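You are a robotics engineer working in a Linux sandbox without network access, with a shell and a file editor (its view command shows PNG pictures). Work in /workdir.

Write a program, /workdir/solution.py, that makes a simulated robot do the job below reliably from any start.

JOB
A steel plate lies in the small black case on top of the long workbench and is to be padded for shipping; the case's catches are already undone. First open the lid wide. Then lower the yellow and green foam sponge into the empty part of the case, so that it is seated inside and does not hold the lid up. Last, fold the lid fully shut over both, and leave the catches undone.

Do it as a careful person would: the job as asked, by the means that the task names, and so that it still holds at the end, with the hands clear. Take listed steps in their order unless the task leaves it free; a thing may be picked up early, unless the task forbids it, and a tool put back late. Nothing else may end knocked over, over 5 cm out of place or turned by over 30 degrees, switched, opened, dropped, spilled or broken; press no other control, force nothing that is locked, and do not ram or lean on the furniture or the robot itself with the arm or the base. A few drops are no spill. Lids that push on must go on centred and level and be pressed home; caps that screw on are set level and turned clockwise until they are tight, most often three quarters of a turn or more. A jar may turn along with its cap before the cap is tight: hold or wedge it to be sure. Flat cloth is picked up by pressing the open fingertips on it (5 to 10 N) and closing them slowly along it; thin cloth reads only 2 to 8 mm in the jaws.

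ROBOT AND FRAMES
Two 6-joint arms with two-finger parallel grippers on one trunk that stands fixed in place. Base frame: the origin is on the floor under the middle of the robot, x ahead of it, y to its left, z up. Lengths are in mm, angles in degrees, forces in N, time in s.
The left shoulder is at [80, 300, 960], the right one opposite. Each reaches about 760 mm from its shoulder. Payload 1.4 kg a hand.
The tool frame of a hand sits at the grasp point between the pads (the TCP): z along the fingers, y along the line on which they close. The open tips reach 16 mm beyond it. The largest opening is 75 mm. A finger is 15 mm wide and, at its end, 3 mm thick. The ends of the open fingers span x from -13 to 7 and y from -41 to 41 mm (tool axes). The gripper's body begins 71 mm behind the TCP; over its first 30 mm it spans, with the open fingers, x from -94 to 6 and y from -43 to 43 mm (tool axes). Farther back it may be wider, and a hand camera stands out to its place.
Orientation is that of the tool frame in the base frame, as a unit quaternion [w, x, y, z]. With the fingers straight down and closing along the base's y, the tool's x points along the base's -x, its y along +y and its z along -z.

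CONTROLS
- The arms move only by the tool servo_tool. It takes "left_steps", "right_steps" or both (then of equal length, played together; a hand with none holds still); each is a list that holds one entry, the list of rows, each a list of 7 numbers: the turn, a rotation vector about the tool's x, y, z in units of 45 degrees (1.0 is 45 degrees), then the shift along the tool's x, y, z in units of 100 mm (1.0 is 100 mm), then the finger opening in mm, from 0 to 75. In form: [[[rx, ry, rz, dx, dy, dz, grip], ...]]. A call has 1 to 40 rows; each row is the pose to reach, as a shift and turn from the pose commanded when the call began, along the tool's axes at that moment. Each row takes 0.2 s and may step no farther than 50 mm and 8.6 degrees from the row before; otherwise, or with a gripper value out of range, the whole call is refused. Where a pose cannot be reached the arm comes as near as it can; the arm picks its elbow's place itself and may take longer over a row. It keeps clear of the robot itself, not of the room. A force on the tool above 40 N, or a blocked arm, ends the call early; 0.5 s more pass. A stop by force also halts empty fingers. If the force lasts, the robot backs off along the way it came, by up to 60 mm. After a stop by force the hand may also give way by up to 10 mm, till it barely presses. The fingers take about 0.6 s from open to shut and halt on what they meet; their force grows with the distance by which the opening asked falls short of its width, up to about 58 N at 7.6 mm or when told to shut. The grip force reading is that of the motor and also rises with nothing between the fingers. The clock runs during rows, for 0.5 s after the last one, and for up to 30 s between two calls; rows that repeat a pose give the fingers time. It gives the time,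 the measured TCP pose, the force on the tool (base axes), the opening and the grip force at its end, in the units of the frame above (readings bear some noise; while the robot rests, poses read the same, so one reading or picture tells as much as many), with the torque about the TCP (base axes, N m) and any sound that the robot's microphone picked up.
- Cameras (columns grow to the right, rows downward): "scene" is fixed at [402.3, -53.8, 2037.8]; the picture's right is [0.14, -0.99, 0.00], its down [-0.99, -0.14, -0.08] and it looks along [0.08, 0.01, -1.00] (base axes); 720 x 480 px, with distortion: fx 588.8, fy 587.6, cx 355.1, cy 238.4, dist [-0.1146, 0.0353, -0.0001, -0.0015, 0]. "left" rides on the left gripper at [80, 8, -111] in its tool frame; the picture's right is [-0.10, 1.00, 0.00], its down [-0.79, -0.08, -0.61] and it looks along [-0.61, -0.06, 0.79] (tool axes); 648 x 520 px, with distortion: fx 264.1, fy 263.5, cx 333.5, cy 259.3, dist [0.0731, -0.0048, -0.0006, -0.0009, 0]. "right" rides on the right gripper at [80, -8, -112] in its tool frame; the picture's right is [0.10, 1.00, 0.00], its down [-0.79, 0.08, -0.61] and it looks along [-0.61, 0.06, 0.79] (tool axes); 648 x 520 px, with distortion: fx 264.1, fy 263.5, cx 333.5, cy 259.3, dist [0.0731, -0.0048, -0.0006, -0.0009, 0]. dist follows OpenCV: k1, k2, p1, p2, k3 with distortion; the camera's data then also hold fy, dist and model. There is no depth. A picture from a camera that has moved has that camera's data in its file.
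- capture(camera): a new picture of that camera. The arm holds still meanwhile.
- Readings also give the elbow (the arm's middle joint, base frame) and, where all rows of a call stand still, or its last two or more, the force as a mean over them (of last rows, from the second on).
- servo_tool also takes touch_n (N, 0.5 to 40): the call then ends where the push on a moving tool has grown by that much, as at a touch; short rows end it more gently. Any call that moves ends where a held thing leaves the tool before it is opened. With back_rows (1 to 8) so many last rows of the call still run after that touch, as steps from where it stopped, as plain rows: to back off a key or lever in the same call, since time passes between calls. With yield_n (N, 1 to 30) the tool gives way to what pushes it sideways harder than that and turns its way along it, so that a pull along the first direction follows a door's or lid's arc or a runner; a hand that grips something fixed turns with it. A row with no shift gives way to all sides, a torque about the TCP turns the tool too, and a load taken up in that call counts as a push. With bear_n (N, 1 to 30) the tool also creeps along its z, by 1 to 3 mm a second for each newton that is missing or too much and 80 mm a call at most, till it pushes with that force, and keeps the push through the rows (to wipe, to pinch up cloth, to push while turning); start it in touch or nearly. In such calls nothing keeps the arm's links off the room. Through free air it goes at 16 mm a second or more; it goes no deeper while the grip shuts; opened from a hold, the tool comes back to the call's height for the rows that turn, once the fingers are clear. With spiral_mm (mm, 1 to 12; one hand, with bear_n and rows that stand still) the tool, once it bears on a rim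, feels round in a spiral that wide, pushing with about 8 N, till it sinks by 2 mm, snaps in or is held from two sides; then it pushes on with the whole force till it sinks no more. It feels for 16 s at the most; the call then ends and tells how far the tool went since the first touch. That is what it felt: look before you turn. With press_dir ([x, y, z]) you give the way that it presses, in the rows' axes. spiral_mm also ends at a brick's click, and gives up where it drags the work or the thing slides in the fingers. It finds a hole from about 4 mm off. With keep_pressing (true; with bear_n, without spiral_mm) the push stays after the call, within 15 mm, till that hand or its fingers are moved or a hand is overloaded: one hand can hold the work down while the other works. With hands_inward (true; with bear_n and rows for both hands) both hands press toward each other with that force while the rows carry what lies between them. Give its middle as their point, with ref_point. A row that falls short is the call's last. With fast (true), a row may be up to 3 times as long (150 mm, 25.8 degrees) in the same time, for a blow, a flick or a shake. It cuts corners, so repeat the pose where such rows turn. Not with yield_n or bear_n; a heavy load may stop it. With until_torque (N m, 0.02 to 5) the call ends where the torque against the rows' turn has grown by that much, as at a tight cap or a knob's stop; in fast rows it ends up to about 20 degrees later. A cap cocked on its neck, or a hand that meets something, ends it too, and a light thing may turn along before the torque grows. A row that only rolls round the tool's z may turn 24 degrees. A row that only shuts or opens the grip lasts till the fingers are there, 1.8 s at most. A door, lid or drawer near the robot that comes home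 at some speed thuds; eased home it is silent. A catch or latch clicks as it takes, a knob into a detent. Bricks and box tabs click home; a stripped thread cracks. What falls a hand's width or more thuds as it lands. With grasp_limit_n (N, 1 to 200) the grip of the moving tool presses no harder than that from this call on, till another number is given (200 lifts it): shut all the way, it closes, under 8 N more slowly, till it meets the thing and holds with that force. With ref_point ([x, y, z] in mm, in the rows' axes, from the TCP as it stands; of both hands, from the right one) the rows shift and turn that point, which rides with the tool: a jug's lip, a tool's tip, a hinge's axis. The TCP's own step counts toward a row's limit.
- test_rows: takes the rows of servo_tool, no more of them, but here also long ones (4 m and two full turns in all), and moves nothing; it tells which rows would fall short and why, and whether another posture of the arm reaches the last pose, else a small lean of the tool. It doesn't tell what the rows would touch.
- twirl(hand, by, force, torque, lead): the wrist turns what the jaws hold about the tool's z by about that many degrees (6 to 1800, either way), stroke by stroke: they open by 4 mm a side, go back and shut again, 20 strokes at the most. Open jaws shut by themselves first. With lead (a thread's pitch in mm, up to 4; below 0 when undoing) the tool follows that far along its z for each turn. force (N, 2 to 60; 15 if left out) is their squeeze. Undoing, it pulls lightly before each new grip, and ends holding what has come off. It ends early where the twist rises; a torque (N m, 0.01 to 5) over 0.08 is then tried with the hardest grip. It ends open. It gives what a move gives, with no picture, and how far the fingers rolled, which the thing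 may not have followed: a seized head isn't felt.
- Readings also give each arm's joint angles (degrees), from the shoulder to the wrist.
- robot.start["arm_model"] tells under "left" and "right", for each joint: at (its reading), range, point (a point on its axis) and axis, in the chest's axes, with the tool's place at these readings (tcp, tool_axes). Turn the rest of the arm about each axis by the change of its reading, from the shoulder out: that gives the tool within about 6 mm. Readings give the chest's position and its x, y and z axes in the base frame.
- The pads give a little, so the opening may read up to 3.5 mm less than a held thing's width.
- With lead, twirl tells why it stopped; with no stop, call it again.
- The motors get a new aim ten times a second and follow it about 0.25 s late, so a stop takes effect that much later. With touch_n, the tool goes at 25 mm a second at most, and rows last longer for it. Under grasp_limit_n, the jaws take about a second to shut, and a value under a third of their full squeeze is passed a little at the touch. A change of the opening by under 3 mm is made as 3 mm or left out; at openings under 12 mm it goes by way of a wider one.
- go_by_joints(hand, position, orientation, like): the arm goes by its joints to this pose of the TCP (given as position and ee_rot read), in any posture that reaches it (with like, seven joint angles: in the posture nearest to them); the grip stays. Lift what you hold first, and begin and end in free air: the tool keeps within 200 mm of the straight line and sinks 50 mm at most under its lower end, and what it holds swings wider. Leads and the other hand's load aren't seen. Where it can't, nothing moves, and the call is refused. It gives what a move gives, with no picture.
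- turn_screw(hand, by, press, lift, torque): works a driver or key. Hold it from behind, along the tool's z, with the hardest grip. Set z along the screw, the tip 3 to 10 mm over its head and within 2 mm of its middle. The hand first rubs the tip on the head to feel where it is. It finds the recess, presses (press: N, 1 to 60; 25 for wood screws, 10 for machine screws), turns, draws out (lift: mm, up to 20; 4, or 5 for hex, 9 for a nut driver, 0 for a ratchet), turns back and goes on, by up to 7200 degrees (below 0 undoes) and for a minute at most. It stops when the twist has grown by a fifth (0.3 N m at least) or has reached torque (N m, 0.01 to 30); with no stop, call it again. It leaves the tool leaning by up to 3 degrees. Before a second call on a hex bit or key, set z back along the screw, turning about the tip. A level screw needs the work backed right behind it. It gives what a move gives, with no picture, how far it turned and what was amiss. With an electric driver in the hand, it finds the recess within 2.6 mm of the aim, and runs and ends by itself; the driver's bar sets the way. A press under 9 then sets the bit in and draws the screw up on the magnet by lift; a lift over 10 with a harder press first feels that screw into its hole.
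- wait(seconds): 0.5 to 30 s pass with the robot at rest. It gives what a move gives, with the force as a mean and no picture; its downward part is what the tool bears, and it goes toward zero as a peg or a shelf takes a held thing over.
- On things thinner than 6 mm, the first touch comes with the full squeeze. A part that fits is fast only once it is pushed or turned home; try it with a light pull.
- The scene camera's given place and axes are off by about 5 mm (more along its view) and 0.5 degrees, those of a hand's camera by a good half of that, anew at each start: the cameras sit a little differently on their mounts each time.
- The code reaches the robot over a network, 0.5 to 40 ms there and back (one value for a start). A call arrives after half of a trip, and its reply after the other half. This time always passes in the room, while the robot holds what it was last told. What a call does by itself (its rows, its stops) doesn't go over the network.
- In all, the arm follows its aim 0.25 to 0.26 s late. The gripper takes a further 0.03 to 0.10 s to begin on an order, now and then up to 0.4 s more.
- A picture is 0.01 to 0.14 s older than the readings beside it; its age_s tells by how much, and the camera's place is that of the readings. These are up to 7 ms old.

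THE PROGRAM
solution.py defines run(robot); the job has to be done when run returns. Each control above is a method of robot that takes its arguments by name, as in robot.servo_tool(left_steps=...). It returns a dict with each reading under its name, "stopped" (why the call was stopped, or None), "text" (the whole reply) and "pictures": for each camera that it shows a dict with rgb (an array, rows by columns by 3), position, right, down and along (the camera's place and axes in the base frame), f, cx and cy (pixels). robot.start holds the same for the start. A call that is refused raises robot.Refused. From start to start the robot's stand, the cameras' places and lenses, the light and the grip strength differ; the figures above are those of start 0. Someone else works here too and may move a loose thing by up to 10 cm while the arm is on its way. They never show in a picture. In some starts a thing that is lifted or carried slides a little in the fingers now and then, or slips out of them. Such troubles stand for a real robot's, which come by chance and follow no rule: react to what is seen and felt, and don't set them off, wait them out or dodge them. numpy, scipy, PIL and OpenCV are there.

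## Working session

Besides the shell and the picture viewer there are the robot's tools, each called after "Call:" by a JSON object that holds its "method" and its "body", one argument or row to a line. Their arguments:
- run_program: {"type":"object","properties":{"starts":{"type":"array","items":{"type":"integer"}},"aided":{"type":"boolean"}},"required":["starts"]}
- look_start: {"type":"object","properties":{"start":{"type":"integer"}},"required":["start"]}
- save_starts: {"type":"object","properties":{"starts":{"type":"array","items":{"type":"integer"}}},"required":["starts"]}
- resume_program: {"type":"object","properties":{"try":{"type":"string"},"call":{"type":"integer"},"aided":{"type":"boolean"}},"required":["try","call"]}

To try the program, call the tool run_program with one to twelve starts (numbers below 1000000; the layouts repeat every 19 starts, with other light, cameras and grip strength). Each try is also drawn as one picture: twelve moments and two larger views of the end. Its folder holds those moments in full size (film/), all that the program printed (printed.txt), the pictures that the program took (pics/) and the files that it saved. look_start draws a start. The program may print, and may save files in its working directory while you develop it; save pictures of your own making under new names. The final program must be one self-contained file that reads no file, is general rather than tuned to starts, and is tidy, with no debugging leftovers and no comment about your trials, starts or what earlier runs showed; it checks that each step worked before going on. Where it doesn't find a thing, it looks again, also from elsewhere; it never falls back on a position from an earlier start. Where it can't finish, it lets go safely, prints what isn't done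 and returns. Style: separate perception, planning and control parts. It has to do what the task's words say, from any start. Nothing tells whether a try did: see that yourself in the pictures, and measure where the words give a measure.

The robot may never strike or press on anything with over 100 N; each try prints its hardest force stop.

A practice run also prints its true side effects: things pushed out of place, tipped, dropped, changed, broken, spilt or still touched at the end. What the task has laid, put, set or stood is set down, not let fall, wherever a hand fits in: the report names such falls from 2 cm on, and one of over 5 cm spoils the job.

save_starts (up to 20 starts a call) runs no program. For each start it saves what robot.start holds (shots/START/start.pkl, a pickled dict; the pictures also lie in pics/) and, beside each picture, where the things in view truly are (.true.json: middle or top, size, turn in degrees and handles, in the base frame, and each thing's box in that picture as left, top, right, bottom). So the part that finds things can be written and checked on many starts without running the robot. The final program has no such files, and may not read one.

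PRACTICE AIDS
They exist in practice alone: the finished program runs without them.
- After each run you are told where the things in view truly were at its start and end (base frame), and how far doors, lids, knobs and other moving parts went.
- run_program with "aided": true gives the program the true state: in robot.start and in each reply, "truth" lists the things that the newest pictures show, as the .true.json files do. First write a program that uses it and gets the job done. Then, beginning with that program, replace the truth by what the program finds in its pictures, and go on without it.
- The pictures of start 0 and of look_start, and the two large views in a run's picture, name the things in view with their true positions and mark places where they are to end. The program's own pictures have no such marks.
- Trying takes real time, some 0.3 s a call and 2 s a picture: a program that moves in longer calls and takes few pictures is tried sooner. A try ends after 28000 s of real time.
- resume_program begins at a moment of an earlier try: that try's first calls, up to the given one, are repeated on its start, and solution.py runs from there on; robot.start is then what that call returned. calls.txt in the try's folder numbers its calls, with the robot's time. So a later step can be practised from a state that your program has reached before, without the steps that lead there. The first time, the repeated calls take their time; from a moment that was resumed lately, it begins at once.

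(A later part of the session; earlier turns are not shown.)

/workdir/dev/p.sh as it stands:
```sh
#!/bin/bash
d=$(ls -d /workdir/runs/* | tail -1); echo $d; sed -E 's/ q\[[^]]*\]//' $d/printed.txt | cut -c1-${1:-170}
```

Call:
{"method": "resume_program", "body": {
  "try": "010_start0",
  "call": 9,
  "aided": true
}}

```text
start 0: the program ran to its end; ended at 41 s after 25 calls; force stops 0; side effects: bit case lid is still touched; picture: runs/011_start0/film.png
truly, at the start (base frame, mm): small socket case lid middle [580.0, -70.0, 969.0], turned to -0.0 degrees (shut 0.0, open 105.0); sponge middle [470.0, 140.0, 936.0]; oily rag middle [518.0, 280.0, 924.0], its own corners [[613.0, 382.0, 923.0], [417.0, 376.0, 925.0], [422.0, 179.0, 924.0], [619.0, 182.0, 923.0]], 100% lying open; small socket case right catch middle [428.0, 4.0, 953.0], turned to 80.0 degrees (shut 0.0, open 80.0); bench mat middle [492.0, -601.0, 920.0], its own corners [[624.0, -347.0, 923.0], [376.0, -347.0, 903.0], [377.0, -847.0, 892.0], [617.0, -848.0, 923.0]], 96% lying open; small socket case middle [571.0, -53.0, 939.0], turned -152.0 degrees; small socket case left catch middle [603.0, 97.0, 953.0], turned to 80.0 degrees (shut 0.0, open 80.0); steel plate middle [641.0, -38.0, 931.0], turned -62.0 degrees; nailer case left catch middle [546.0, -181.0, 540.0], turned to -0.0 degrees (shut 0.0, open 80.0); nailer case right catch middle [546.0, -459.0, 540.0], turned to -0.0 degrees (shut 0.0, open 80.0)
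truly, at the end (base frame, mm): small socket case lid middle [581.0, -71.0, 979.0], turned to 5.2 degrees (shut 0.0, open 105.0); sponge middle [470.0, 140.0, 936.0]; small socket case left catch middle [603.0, 97.0, 953.0], turned to 80.0 degrees (shut 0.0, open 80.0); small socket case right catch middle [428.0, 4.0, 953.0], turned to 80.0 degrees (shut 0.0, open 80.0); small socket case middle [571.0, -53.0, 939.0], turned -152.0 degrees; steel plate middle [641.0, -38.0, 931.0], turned -62.0 degrees; oily rag middle [518.0, 280.0, 924.0], its own corners [[613.0, 382.0, 923.0], [417.0, 376.0, 925.0], [422.0, 179.0, 924.0], [619.0, 182.0, 923.0]], 100% lying open; paper cut list middle [760.0, 310.0, 920.0], its own corners [[837.0, 469.0, 920.0], [625.0, 424.0, 920.0], [683.0, 151.0, 920.0], [895.0, 196.0, 920.0]], 100% lying open; degreaser spray can middle [938.0, 45.0, 1020.0], turned -19.0 degrees; degreaser spray can middle [939.0, -39.0, 1020.0], turned -114.0 degrees; marking spray can middle [939.0, 129.0, 1020.0], turned -155.0 degrees; fuel stabilizer bottle middle [941.0, -149.0, 1027.0], turned -111.0 degrees
truly, parts that move: small socket case lid turns from 0 (shut) to 105 (open) degrees: -0 at the start, -0 to 5.2 on the way, 5.2 at the end; small socket case right catch turns from 0 (shut) to 80 (open) degrees: 80 at the start, 80 to 80 on the way, 80 at the end; small socket case left catch turns from 0 (shut) to 80 (open) degrees: 80 at the start, 80 to 80 on the way, 80 at the end; nailer case left catch turns from 0 (shut) to 80 (open) degrees: -0 at the start, -0 to -0 on the way, -0 at the end; nailer case right catch turns from 0 (shut) to 80 (open) degrees: -0 at the start, -0 to -0 on the way, -0 at the end
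 [ 0.74 -1.49 -1.79 -0.87 -0.28  0.23] fk [ 0.    0.06 -0.05  0.03  0.    0.01]
   z 12 N 5 L 1.5 tip [  2.2 217.5   9.9] felt [-0.4 -3.8  1.4]  lid=2.5 
t36.6 left [ 531.6   20.1 1009.9] err [ -1.1  12.9 -26.7] [2.8 4.2 1.7] F[-3.6, 4.2, -3.7] g50.5/1.8 q[16.9, 31.8, 0.0, 80.4, 19.5, 53.4, 62.4]  lid=3.0 case=[571.0, -53.0, 939.0],-152.0
      dq [ 0.96 -0.98 -1.23 -3.12 -1.45  0.85] tau [ 1.05 -1.64 -2.17 -1.08 -0.31  0.3 ] fk [ 0.03 -0.02  0.02 -0.07 -0.08  0.04]
   z 14 N 5 L 1.5 tip [  2.  217.2  11.9] felt [-0.4 -3.7  1.5]  lid=3.0 
t37.5 left [ 531.7   20.1 1011.1] err [ -1.   12.8 -27.4] [2.8 4.2 1.7] F[-2.4, 3.5, -3.7] g50.5/2.0 q[16.9, 31.8, 0.0, 80.1, 19.8, 53.3, 62.4]  lid=3.3 case=[571.0, -53.0, 939.0],-152.0
      dq [ 0.95 -1.03 -1.33 -2.96 -1.46  0.84] tau [ 1.04 -1.76 -1.99 -0.94 -0.4   0.24] fk [ 0.02 -0.04  0.07 -0.1   0.02  0.03]
   z 16 N 5 L 1.5 tip [  2.1 217.2  13.1] felt [-0.5 -3.5  1.5]  lid=3.3 
t38.5 left [ 531.8   19.8 1012.4] err [ -0.8  12.4 -28. ] [2.9 4.3 1.7] F[-2.7, 4.3, -3.3] g50.5/1.8 q[16.9, 31.8, 0.0, 79.8, 20.1, 53.3, 62.4]  lid=3.7 case=[571.0, -53.0, 939.0],-152.0
      dq [ 0.9  -1.17 -1.12 -3.21 -1.56  0.82] tau [ 1.38 -1.51 -1.91 -0.96 -0.43  0.23] fk [ 0.07  0.04 -0.18  0.28  0.11  0.05]
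   z 18 N 5 L 1.5 tip [  2.  216.9  14.4] felt [-0.4 -3.4  1.8]  lid=3.7 
t39.4 left [ 531.7   19.9 1014.1] err [ -0.8  12.4 -28.2] [2.9 4.3 1.7] F[-3.1, 3.6, -4.0] g50.5/1.6 q[16.9, 31.8, 0.0, 79.4, 20.6, 53.3, 62.4]  lid=4.2 case=[571.0, -53.0, 939.0],-152.0
      dq [ 0.9  -1.15 -1.21 -3.13 -1.56  0.82] tau [ 0.91 -1.84 -2.19 -1.05 -0.36  0.27] fk [ 0.06 -0.04 -0.05  0.13  0.11  0.04]
   z 20 N 5 L 1.5 tip [  1.9 217.   16.1] felt [-0.4 -3.4  1.8]  lid=4.2 
t40.3 left [ 531.9   19.7 1016. ] err [ -0.6  12.1 -28.3] [2.9 4.3 1.7] F[-3.4, 4.2, -3.4] g50.5/1.2 q[16.9, 31.8, 0.0, 79.0, 21.0, 53.3, 62.4]  lid=4.7 case=[571.0, -53.0, 939.0],-152.0
      dq [ 0.87 -1.2  -1.14 -3.13 -1.58  0.8 ] tau [ 1.11 -1.52 -2.05 -1.06 -0.33  0.26] fk [ 0.08 -0.04 -0.08  0.15  0.12  0.06]
   z 22 N 5 L 1.5 tip [  2.  216.6  18. ] felt [-0.4 -3.3  1.9]  lid=4.7 
t41.2 left [ 532.1   19.5 1018.2] err [ -0.3  11.8 -28. ] [2.8 4.2 1.6] F[-2.9, 4.5, -3.7] g50.5/2.0 q[17.0, 31.7, 0.0, 78.5, 21.5, 53.3, 62.4]  lid=5.2 case=[571.0, -53.0, 939.0],-152.0
      dq [ 0.87 -1.27 -1.05 -3.06 -1.46  0.84] tau [ 1.37 -1.69 -2.09 -1.05 -0.41  0.27] fk [-0.03  0.08 -0.04  0.02 -0.01  0.01]
   z 24 N 5 L 1.5 tip [  2.  216.2  20.2] felt [-0.4 -3.3  1.8]  lid=5.2
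```

```bash
cd /workdir; dev/p.sh | grep -E "felt|look"
```

```text
  look left [ 2.3 -2.1  9.7 -2.3 -0.3  0.3  0. ] 0.96 tip [ -0.5 224.   50.3]
   z -10 N 0 L 0 tip [  2.4 223.5  -2.9] felt [-0.1 -1.1 -0.1]  lid=-0.0
   z -10 N 2 L 0 tip [  1.  221.9  -7.3] felt [-0.1 -2.9 -0.5]  lid=-0.0
   z -10 N 4 L 0 tip [  0.9 221.5  -6.9] felt [-0.2 -4.6 -0.3]  lid=-0.0
   z -10 N 5 L 0 tip [  1.  221.3  -6.9] felt [-0.1 -5.8 -0.4]  lid=-0.0
   z -10 N 5 L 1.5 tip [  0.8 220.9  -5.5] felt [ 0.  -6.   0.8]  lid=-0.0
   z -8 N 5 L 1.5 tip [  0.9 220.7  -3.4] felt [ 0.1 -6.   1. ]  lid=-0.0
   z -6 N 5 L 1.5 tip [  1.1 220.7  -3.1] felt [-0.  -5.7  1.1]  lid=-0.0
   z -4 N 5 L 1.5 tip [  1.3 220.8  -2.3] felt [-0.1 -5.6  1.1]  lid=-0.0
   z -2 N 5 L 1.5 tip [  2.2 219.7   2.4] felt [-0.1 -5.8  0.8]  lid=0.4 
   z 0 N 5 L 1.5 tip [  2.  218.1   4.7] felt [-0.1 -5.2  1.1]  lid=1.3 
   z 2 N 5 L 1.5 tip [  2.1 217.9   5. ] felt [-0.2 -4.7  1. ]  lid=1.3 
   z 4 N 5 L 1.5 tip [  1.9 217.8   5.2] felt [-0.3 -4.3  1.2]  lid=1.4 
   z 6 N 5 L 1.5 tip [  2.1 217.6   6.3] felt [-0.4 -4.1  1.2]  lid=1.7 
   z 8 N 5 L 1.5 tip [  2.  217.6   8.1] felt [-0.3 -4.2  1.3]  lid=2.2 
   z 10 N 5 L 1.5 tip [  1.9 217.4   9.3] felt [-0.3 -4.   1.4]  lid=2.3 
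   z 12 N 5 L 1.5 tip [  2.2 217.5   9.9] felt [-0.4 -3.8  1.4]  lid=2.5 
   z 14 N 5 L 1.5 tip [  2.  217.2  11.9] felt [-0.4 -3.7  1.5]  lid=3.0 
   z 16 N 5 L 1.5 tip [  2.1 217.2  13.1] felt [-0.5 -3.5  1.5]  lid=3.3 
   z 18 N 5 L 1.5 tip [  2.  216.9  14.4] felt [-0.4 -3.4  1.8]  lid=3.7 
   z 20 N 5 L 1.5 tip [  1.9 217.   16.1] felt [-0.4 -3.4  1.8]  lid=4.2 
   z 22 N 5 L 1.5 tip [  2.  216.6  18. ] felt [-0.4 -3.3  1.9]  lid=4.7 
   z 24 N 5 L 1.5 tip [  2.  216.2  20.2] felt [-0.4 -3.3  1.8]  lid=5.2 
```

```bash
cd /workdir; ls; ls dev runs; cat dev/lib0.py
```

```text
__pycache__
dev
pics
runs
shots
solution.py
start0
dev:
e1.py
e2.py
e3.py
e4.py
e5.py
e6.py
e7.py
e8.py
e9.py
lib0.py
lib1.py
lib2.py
mk.sh
mont.py
ov.py
p.sh
per0.py
t1.py
t2.py
t3.py

runs:
002_start0
003_start0
004_start0
005_start0
006_start0
007_start0
008_start0
009_start0
010_start0
011_start0
import pickle, time
import numpy as np, cv2
from scipy.spatial.transform import Rotation as Rot
np.set_printoptions(precision=1, suppress=True, linewidth=160)
UP = np.array([0., 0., 1.])
def unit(v):
    v = np.asarray(v, float); return v / np.linalg.norm(v)
def rv(axis, deg): return Rot.from_rotvec(unit(axis) * np.radians(deg)).as_matrix()
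def quat2R(q): return Rot.from_quat([q[1], q[2], q[3], q[0]]).as_matrix()
def R2quat(R):
    q = Rot.from_matrix(R).as_quat(); return [float(q[3]), float(q[0]), float(q[1]), float(q[2])]
def rotvec(R): return np.degrees(Rot.from_matrix(R).as_rotvec())
def aim(az, tilt, roll=0.):
    """fingers lean from straight down by tilt toward azimuth az, then roll about z"""
    return rv(UP, az) @ rv([0, 1, 0], -tilt) @ np.diag([-1., 1., -1.]) @ rv(UP, roll)

class Chain:
    def __init__(self, m, chest=(0, 0, 960)):
        self.idx = [i for i in range(7) if np.linalg.norm(m['axis'][i]) > .5]
        self.at = np.array(m['at'])[self.idx]
        self.lim = np.array(m['range'])[self.idx]
        self.pt = np.array(m['point'])[self.idx] + chest
        self.ax = np.array([unit(m['axis'][i]) for i in self.idx])
        self.tcp = np.array(m['tcp']) + chest
        self.R0 = Rot.from_matrix(np.array(m['tool_axes']).T).as_matrix()
    def fk(self, q, full=False):
        R = np.eye(3); t = np.zeros(3); P = []; A = []
        for a, p, d in zip(self.ax, self.pt, np.radians(q - self.at)):
            P.append(R @ p + t); A.append(R @ a)
            r = cv2.Rodrigues(a * d)[0]
            t = t + R @ (p - r @ p); R = R @ r
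        if full: return R @ self.tcp + t, R @ self.R0, np.array(P), np.array(A)
        return R @ self.tcp + t, R @ self.R0
    def ik(self, p, R, q=None):
        q = self.at.copy() if q is None else np.array(q, float)
        for _ in range(100):
            x, r, P, A = self.fk(q, True)
            e = np.r_[p - x, 200 * np.radians(rotvec(R @ r.T))]
            if np.linalg.norm(e) < .05: break
            J = np.vstack([np.cross(A, x - P).T, 200 * A.T])
            d = np.degrees(J.T @ np.linalg.solve(J @ J.T + 25 * np.eye(6), e))
            q = np.clip(q + d * min(1, 15 / max(abs(d).max(), 1e-9)), self.lim[:, 0], self.lim[:, 1])
        return q, np.linalg.norm(e)

class Bot:
    def __init__(self, robot):
        self.r = robot; self.s = robot.start; self.n = 0
        self.grip = {h: self.s[h + '_grip_width'] for h in ('left', 'right')}
        self.log = []
    def pose(self, h): return np.array(self.s[h + '_position'], float), quat2R(self.s[h + '_ee_rot'])
    def keep(self, s):
        self.s = {**self.s, **s}; self.last = s
        return s
    def rows(self, h, path, grip=None, step=25., turn=6., hold=0, base=None):
        p0, R0 = base or self.pose(h)
        g = self.grip[h] if grip is None else grip
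        out = []; p, R = p0, R0
        for p1, R1 in path:
            w = rotvec(R.T @ R1)
            n = max(1, int(np.ceil(max(np.linalg.norm(p1 - p) / step, np.linalg.norm(w) / turn))))
            for k in range(1, n + 1):
                out.append((p + (p1 - p) * k / n, R @ Rot.from_rotvec(np.radians(w) * k / n).as_matrix()))
            p, R = np.array(p1, float), R1
        out += [out[-1]] * hold
        return out, g
    def move(self, h, path, grip=None, step=25., turn=6., hold=0, base=None, **kw):
        poses, g = self.rows(h, path, grip, step, turn, hold, base)
        p0, R0 = base or self.pose(h)
        self.grip[h] = g
        for i in range(0, len(poses), 40):
            rows = [[*map(float, rotvec(R0.T @ R) / 45), *map(float, R0.T @ (p - p0) / 100), float(g)] for p, R in poses[i:i + 40]]
            s = self.keep(self.r.servo_tool(**{h + '_steps': [rows]}, **kw))
            if s['stopped']: print('STOP', s['stopped']); break
            p0, R0 = poses[i:i + 40][-1]
        self.show(h, path[-1])
        return s
    def to(self, h, p, R=None, **kw):
        return self.move(h, [(np.array(p, float), self.pose(h)[1] if R is None else R)], **kw)
    def show(self, h, tgt=None):
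        p, R = self.pose(h); s = self.s
        e = '' if tgt is None else f'err {p - tgt[0]} {rotvec(R @ tgt[1].T)}'
        print(f"t{s['t']:.1f} {h} {p} {e} F{s[h + '_wrist_force']} g{s[h + '_grip_width']}/{s[h + '_finger_force']} q{s[h + '_joint angles']}", self.truth())
    def truth(self):
        t = self.last.get('truth') if hasattr(self, 'last') else None
        if not t: return ''
        if isinstance(t, dict): t = t.get('things', t)
        o = ''
        for x in t:
            if x['name'] == 'small socket case lid': o += f" lid={x['now']}"
            if x['name'] == 'small socket case' and 'centre' in x: o += f" case={x['centre']},{x['yaw']}"
        return o
    def snap(self, cam, tag=''):
        s = self.keep(self.r.capture(camera=cam)); self.n += 1
        pickle.dump(dict(self.s), open(f'snap{self.n:02d}_{cam}{tag}.pkl', 'wb'))
        return s['pictures'][cam]

def true_case(start):
    t = start['truth']
    if isinstance(t, dict): t = t['things']
    T = {x['name']: x for x in t if 'centre' in x}
    lid = T['small socket case lid']
    U = unit(lid['axis']); V = np.cross(UP, U); O = np.array(lid['pivot'])
    return O, U, V, T
```

```bash
cd /workdir; cat dev/per0.py dev/lib1.py dev/lib2.py dev/e9.py dev/mk.sh dev/p.sh dev/mont.py dev/t2.py
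```

```text
from scipy.spatial import ConvexHull
from scipy.ndimage import map_coordinates

def frame(R, p):
    T = np.eye(4); T[:3, :3] = R; T[:3, 3] = p; return T
def apply(T, P): return np.asarray(P, float) @ T[:3, :3].T + T[:3, 3]
inv = np.linalg.inv

class View:
    def __init__(self, pic):
        self.rgb = pic['rgb']
        R = Rot.from_matrix(np.array([pic['right'], pic['down'], pic['along']]).T).as_matrix()
        self.T = frame(R, pic['position'])
        self.K = np.array([[pic['f'], 0, pic['cx']], [0, pic.get('fy', pic['f']), pic['cy']], [0, 0, 1.]])
        self.dist = np.array(pic.get('dist', np.zeros(5)), float)
        self.log = cv2.GaussianBlur(np.log(self.rgb.astype(np.float32) + 12), (0, 0), .7)
    def project(self, P):
        X = (np.asarray(P, float) - self.T[:3, 3]) @ self.T[:3, :3]
        z = np.maximum(X[..., 2], 1e-3); x = X[..., 0] / z; y = X[..., 1] / z
        r2 = np.minimum(x * x + y * y, 4.); k1, k2, p1, p2, k3 = self.dist
        g = 1 + r2 * (k1 + r2 * (k2 + r2 * k3))
        u = x * g + 2 * p1 * x * y + p2 * (r2 + 2 * x * x); v = y * g + p1 * (r2 + 2 * y * y) + 2 * p2 * x * y
        return np.stack([self.K[0, 0] * u + self.K[0, 2], self.K[1, 1] * v + self.K[1, 2]], -1)
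    def inside(self, uv, m=3):
        h, w = self.rgb.shape[:2]
        return (uv[..., 0] > m) & (uv[..., 0] < w - 1 - m) & (uv[..., 1] > m) & (uv[..., 1] < h - 1 - m)
    def sample(self, img, uv):
        uv = np.clip(uv, -1e4, 1e4).astype(np.float32)
        return cv2.remap(img, uv[..., 0], uv[..., 1], cv2.INTER_LINEAR, borderMode=cv2.BORDER_REPLICATE)

class Solid:
    def __init__(self, pts):
        h = ConvexHull(pts); self.pts = np.array(pts, float); self.planes = h.equations
        e = [(f, g, *[v for k, v in enumerate(h.simplices[f]) if k != j]) for f in range(len(h.simplices)) for j, g in enumerate(h.neighbors[f]) if f < g]
        self.edges = np.array(e); self.mid = self.pts.mean(0)
    def outline(self, T, eye, pitch):
        e = apply(inv(T), eye); front = self.planes[:, :3] @ e + self.planes[:, 3] > 0
        E = self.edges[front[self.edges[:, 0]] != front[self.edges[:, 1]]]
        P = []; N = []
        for a, b in zip(self.pts[E[:, 2]], self.pts[E[:, 3]]):
            n = unit(np.cross(a - e, b - e)); n *= np.sign(n @ (a - self.mid))
            ang = np.linalg.norm(unit(a - e) - unit(b - e)); k = int(ang / pitch + .6)
            if k:
                t = (np.arange(k) + .5) / k
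                da, db = np.linalg.norm(a - e), np.linalg.norm(b - e); t = t * da / (t * da + (1 - t) * db)
                P.append(a + t[:, None] * (b - a)); N.append(np.tile(n, (k, 1)))
        if not P: return np.zeros((0, 3)), np.zeros((0, 3))
        return apply(T, np.vstack(P)), np.vstack(N) @ T[:3, :3].T
    def covers(self, T, eye, P, margin=0.):
        Ti = inv(T); e = apply(Ti, eye); D = apply(Ti, P) - e
        num = margin - (self.planes[:, :3] @ e + self.planes[:, 3]); den = D @ self.planes[:, :3].T
        t = num / np.where(abs(den) < 1e-9, 1e-9, den)
        near = np.where(den < 0, t, 0).max(1); far = np.where(den >= 0, t, 1e9).min(1)
        return near < far
def box(x, y, z): return Solid([[a, b, c] for a in x for b in y for c in z])
def slab(hw, v0, v1, rc, profile):
    pts = []
    for k, (cu, cv) in enumerate(((hw - rc, v1 - rc), (rc - hw, v1 - rc), (rc - hw, v0 + rc), (hw - rc, v0 + rc))):
        for a in np.radians(90 * k + np.linspace(0, 90, 4)):
            pts += [[cu + (rc - d) * np.cos(a), cv + (rc - d) * np.sin(a), z] for d, z in profile]
    return Solid(pts)
def lid_solid(hw=150, v0=0, v1=220, rc=15, re=8, z0=1, z1=22):
    a = np.radians([0, 45, 90])
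    return slab(hw, v0, v1, rc, [(re - re * np.cos(t), z1 - re + re * np.sin(t)) for t in a] + [(re - re * np.cos(t), z0 + re - re * np.sin(t)) for t in a])
def base_solid(hw=150, v0=0, v1=220, rc=15, z0=-38): return slab(hw, v0, v1, rc, [(0, z0), (0, 0)])
LID = lid_solid(); BASE = base_solid()
FITTINGS = [box((-66, 66), (222, 258), (-22, -6))] + [box((u - 19, u + 19), (222, 262), (-14, 14)) for u in (-99, 99)]
def hand_solids(g):
    out = [box((-95, 8), (-62, 62), (-110, -68)), box((-85, 0), (-40, 40), (-200, -100))]
    for s in (-1, 1):
        out.append(Solid([[x, s * (g / 2 + y), z] for x, y, z in ((7, -1, 17), (7, 4, 17), (-13, -1, 17), (-13, 4, 17), (8, -1, -70), (8, 32, -70), (-75, -1, -70), (-75, 32, -70))]))
    return out

def edge_profiles(view, P, N, reach):
    uv = view.project(P); n = view.project(P + .5 * N) - uv
    n /= np.linalg.norm(n, axis=1, keepdims=True) + 1e-9
    s = np.arange(-reach - 3, reach + 3.1, .5)
    L = view.sample(view.log, uv[:, None] + s[None, :, None] * n[:, None])
    d = L[:, 6:] - L[:, :-6]
    up = d.mean(2); hue = np.linalg.norm(d - up[..., None], axis=2)
    E = np.maximum(up, 0) + hue * (up > -.15)
    return uv, n, s[3:-3], E

def nudge(T, x, pivot):
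    R = Rot.from_rotvec(np.radians(x[3:6])).as_matrix()
    return frame(R, pivot + x[:3] - R @ pivot) @ T

def outline_points(view, parts, blockers, pitch=5.):
    eye = view.T[:3, 3]; Ps = []; Ns = []; ids = []
    for i, (S, T) in enumerate(parts):
        P, N = S.outline(T, eye, pitch / view.K[0, 0])
        if not len(P): continue
        ok = view.inside(view.project(P), 6)
        for j, (S2, T2) in enumerate(parts):
            if j != i: ok &= ~S2.covers(T2, eye, P + N * 1.5)
        for S2, T2 in blockers: ok &= ~S2.covers(T2, eye, P, 1.5)
        Ps.append(P[ok]); Ns.append(N[ok]); ids += [i] * ok.sum()
    return np.vstack(Ps), np.vstack(Ns), np.array(ids)

def case_parts(T, ang): return [(BASE, T), (LID, T @ frame(rv([1, 0, 0], ang), np.zeros(3)))]

def fit_case(view, T0, ang, hand, pivot, sig=(10, 10, 10, 4, 4, 4, 1e-3), reaches=(30, 20, 12, 8, 5, 3, 3, 2), dbg=None):
    x = np.zeros(7); sig = np.array(sig, float)
    for reach in reaches:
        T = nudge(T0, x, pivot); a = ang + x[6]
        P, N, ids = outline_points(view, case_parts(T, a), [(f, T) for f in FITTINGS] + hand)
        uv, n, s, E = edge_profiles(view, P, N, reach)
        k = np.argmax(np.minimum(E, .7 + .2 * E) * np.exp(-.5 * (s / (1.3 * reach)) ** 2), 1)
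        r = s[k]; q = E[np.arange(len(k)), k]
        loc = np.where(ids[:, None] == 1, apply(inv(case_parts(T, a)[1][1]), P), apply(inv(T), P))
        J = np.zeros((len(P), 7))
        for j in range(7):
            y = x.copy(); y[j] += .1
            pa = case_parts(nudge(T0, y, pivot), ang + y[6])
            J[:, j] = ((view.project(np.where(ids[:, None] == 1, apply(pa[1][1], loc), apply(pa[0][1], loc))) - uv) * n).sum(1) / .1
        w0 = np.clip(q / .4, 0, 1) ** 2; d = np.zeros(7)
        for c in np.geomspace(reach, max(.8, reach / 8), 8):
            w = w0 / (1 + ((r - J @ d) / c) ** 2) ** 2 / (4 * max(1, c) ** 2)
            H = J.T @ (J * w[:, None]) + np.diag(sig ** -2.)
            d = np.linalg.solve(H, J.T @ (w * r) - x / sig ** 2)
        x += d
    res = r - J @ d
    good = (abs(res) < 1.5) & (q > .2)
    if dbg is not None: dbg.update(uv=uv, n=n, r=r, res=res, good=good, P=P, N=N, ids=ids, q=q, J=J, H=H, x=x)
    return nudge(T0, x, pivot), ang + x[6], good.mean()

def look(b, h, T0, ang=0., free=False, tag=''):
    pic = b.snap(h, tag)
    p, R = b.pose(h); Th = frame(R, p)
    hand = [(S, Th) for S in hand_solids(b.s[h + '_grip_width'])]
    d = {}
    T, a, g = fit_case(View(pic), T0, ang, hand, p, sig=(10, 10, 10, 4, 4, 4, 8 if free else 1e-3), dbg=d)
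    print('  look', h, d['x'], round(g, 2), 'tip', apply(inv(T), apply(Th, [0, 0, 16])))
    return T, a
def tipin(b, h, T, t=(0, 0, 16)):
    p, R = b.pose(h); return apply(inv(T), p + R @ np.array(t, float))
def rel(b, h, d, **kw):
    p, r = b.pose(h)
    return b.to(h, p + d, r, **kw)

class Bot2(Bot):
    def __init__(self, robot):
        super().__init__(robot)
        self.cmd = {h: self.pose(h) for h in ('left', 'right')}
        self.ch = {h: Chain(robot.start['arm_model'][h]) for h in ('left', 'right')}
    def q(self, h): return np.array(self.s[h + '_joint angles'])[self.ch[h].idx]
    def tau(self, h):
        x, R, P, A = self.ch[h].fk(self.q(h), True)
        return -(np.cross(A, (x - P) / 1000) @ self.s[h + '_wrist_force'] + A @ self.s[h + '_ft_torque'])
    def cmove(self, h, path, **kw):
        s = self.move(h, path, base=self.cmd[h], **kw)
        self.cmd[h] = (np.array(path[-1][0], float), path[-1][1])
        qc, e = self.ch[h].ik(*self.cmd[h], self.q(h))
        qm, e = self.ch[h].ik(*self.pose(h), self.q(h))
        self.log.append((h, self.cmd[h], {k: v for k, v in self.s.items() if k not in ('pictures', 'truth')}))
        with np.printoptions(precision=2):
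            print('      dq', qc - qm, 'tau', self.tau(h), 'fk', qm - self.q(h))
        pickle.dump(self.log, open('log.pkl', 'wb'))
        return s
    def cto(self, h, p, R, **kw): return self.cmove(h, [(np.array(p, float), R)], **kw)

KP = np.array([80, 80, 80, 10, 10, 10.]) * np.pi / 180
def loaded(b, h, p, R, F, c):
    ch = b.ch[h]
    q, e = ch.ik(p, R, b.q(h))
    x, r, P, A = ch.fk(q, True)
    tau = np.cross(A, (x + r @ c - P) / 1000) @ F
    return ch.fk(q + tau / KP)
def felt(b, h, c):
    ch = b.ch[h]
    qc, e = ch.ik(*b.cmd[h], b.q(h)); qm, e = ch.ik(*b.pose(h), b.q(h))
    x, r, P, A = ch.fk(qm, True)
    J = np.cross(A, (x + r @ c - P) / 1000)
    w = 1 / np.array([.3, .8, .8, .12, .08, .08])
    return np.linalg.lstsq(J * w[:, None], (qc - qm) * KP * w, rcond=None)[0]
def resumed(robot, run, t):
    st = pickle.load(open('/workdir/shots/0/start.pkl', 'rb'))
    print('has model', 'arm_model' in robot.start)
    robot.start.setdefault('arm_model', st['arm_model'])
    b = Bot2(robot)
    for h, cmd, s in pickle.load(open(f'/workdir/runs/{run}/log.pkl', 'rb')):
        if s['t'] <= robot.start['t'] + .01: b.cmd[h] = cmd; b.log.append((h, cmd, s))
    return b

def run(robot):
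    b = resumed(robot, '010_start0', 0)
    O, U, V, _ = true_case(robot.start)
    T0 = frame(np.array([U, V, UP]).T, O)
    h = 'left'
    g = 50
    c = np.array([-3, g / 2, 16.])
    T, _ = look(b, h, T0)
    C = T[:3, :3]
    R = C @ aim(-90, 55, -90)
    def go(a, N, L, x=[0, 221.5, 5]):
        Ra = C @ rv([1, 0, 0], a)
        b.cto(h, *loaded(b, h, T[:3, 3] + Ra @ x - R @ c, R, Ra @ [0, -N, L], c), step=4, hold=1)
        print('   z', x[2], 'N', N, 'L', L, 'tip', rv([1, 0, 0], -a) @ tipin(b, h, T, c), 'felt', C.T @ felt(b, h, c), b.truth()[:9])
    go(0, 0, 0, [0, 223, -10])
    for N in (2, 4, 5): go(0, N, 0, [0, 220, -10])
    b.snap('left')
    for z in range(-10, 26, 2): go(0, 5, 1.5, [0, 220, z])
    b.snap('left')
#!/bin/bash
cd /workdir/dev; cat "$@" > ../solution.py; python3 -m py_compile ../solution.py
#!/bin/bash
d=$(ls -d /workdir/runs/* | tail -1); echo $d; sed -E 's/ q\[[^]]*\]//' $d/printed.txt | cut -c1-${1:-170}
import sys,cv2,numpy as np
# usage: mont.py out gamma cols scale files...
out,g,cols,sc=sys.argv[1],float(sys.argv[2]),int(sys.argv[3]),float(sys.argv[4])
ims=[]
for f in sys.argv[5:]:
    a=cv2.imread(f); a=(255*(a/255.)**g).astype(np.uint8)
    a=cv2.resize(a,None,fx=sc,fy=sc,interpolation=cv2.INTER_AREA if sc<1 else cv2.INTER_CUBIC)
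    cv2.putText(a,'/'.join(f.split('/')[-3:]),(4,14),0,.45,(0,255,255),1); ims.append(a)
H=max(a.shape[0] for a in ims);W=max(a.shape[1] for a in ims)
M=np.zeros((H*((len(ims)+cols-1)//cols),W*cols,3),np.uint8)
for i,a in enumerate(ims): M[i//cols*H:i//cols*H+a.shape[0],i%cols*W:i%cols*W+a.shape[1]]=a
cv2.imwrite(out,M)
exec(open('lib0.py').read()); exec(open('per0.py').read())
import sys
O=np.array([632,-167,958.]);U=unit([.883,.469,0]);V=np.cross(UP,U)
T0=frame(np.array([U,V,UP]).T,O)
ims=[]
for f in sys.argv[1:]:
    s=pickle.load(open(f,'rb')); cam=f.split('_')[-1].split('.')[0]; v=View(s['pictures'][cam])
    if cam!='scene':
        Th=frame(quat2R(s[cam+'_ee_rot']),s[cam+'_position']); hand=[(S,Th) for S in hand_solids(s[cam+'_grip_width'])]; piv=Th[:3,3]
    else: hand=[];piv=O
    d={}; t=time.time()
    T,a,g=fit_case(v,T0,0,hand,piv,dbg=d)
    print(f[-20:],d['x'],round(g,2),len(d['r']),'rms',np.sqrt((d['res'][d['good']]**2).mean()).round(2),'sd',np.sqrt(np.diag(inv(d['H']))),round(time.time()-t,2))
    if cam!='scene': print('   tip in case',apply(inv(T),apply(Th,[0,0,16])))
    sc=1.1
    im=cv2.resize((255*(v.rgb[...,::-1]/255.)**.6).astype(np.uint8),None,fx=sc,fy=sc)
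    for p,n,r,gd in zip(d['uv'],d['n'],d['res'],d['good']):
        q=(p+.5)*sc; cv2.line(im,tuple(q.astype(int)),tuple((q+n*r*8).astype(int)),(0,255,0) if gd else (0,0,255),1)
    ims.append(im[:572,:712] if im.shape[0]>=572 else cv2.copyMakeBorder(im[:,:712],0,572-im.shape[0],0,0,0))
cv2.imwrite('/tmp/a.png',np.vstack([np.hstack(ims[:2]),np.hstack(ims[2:4])]))
```

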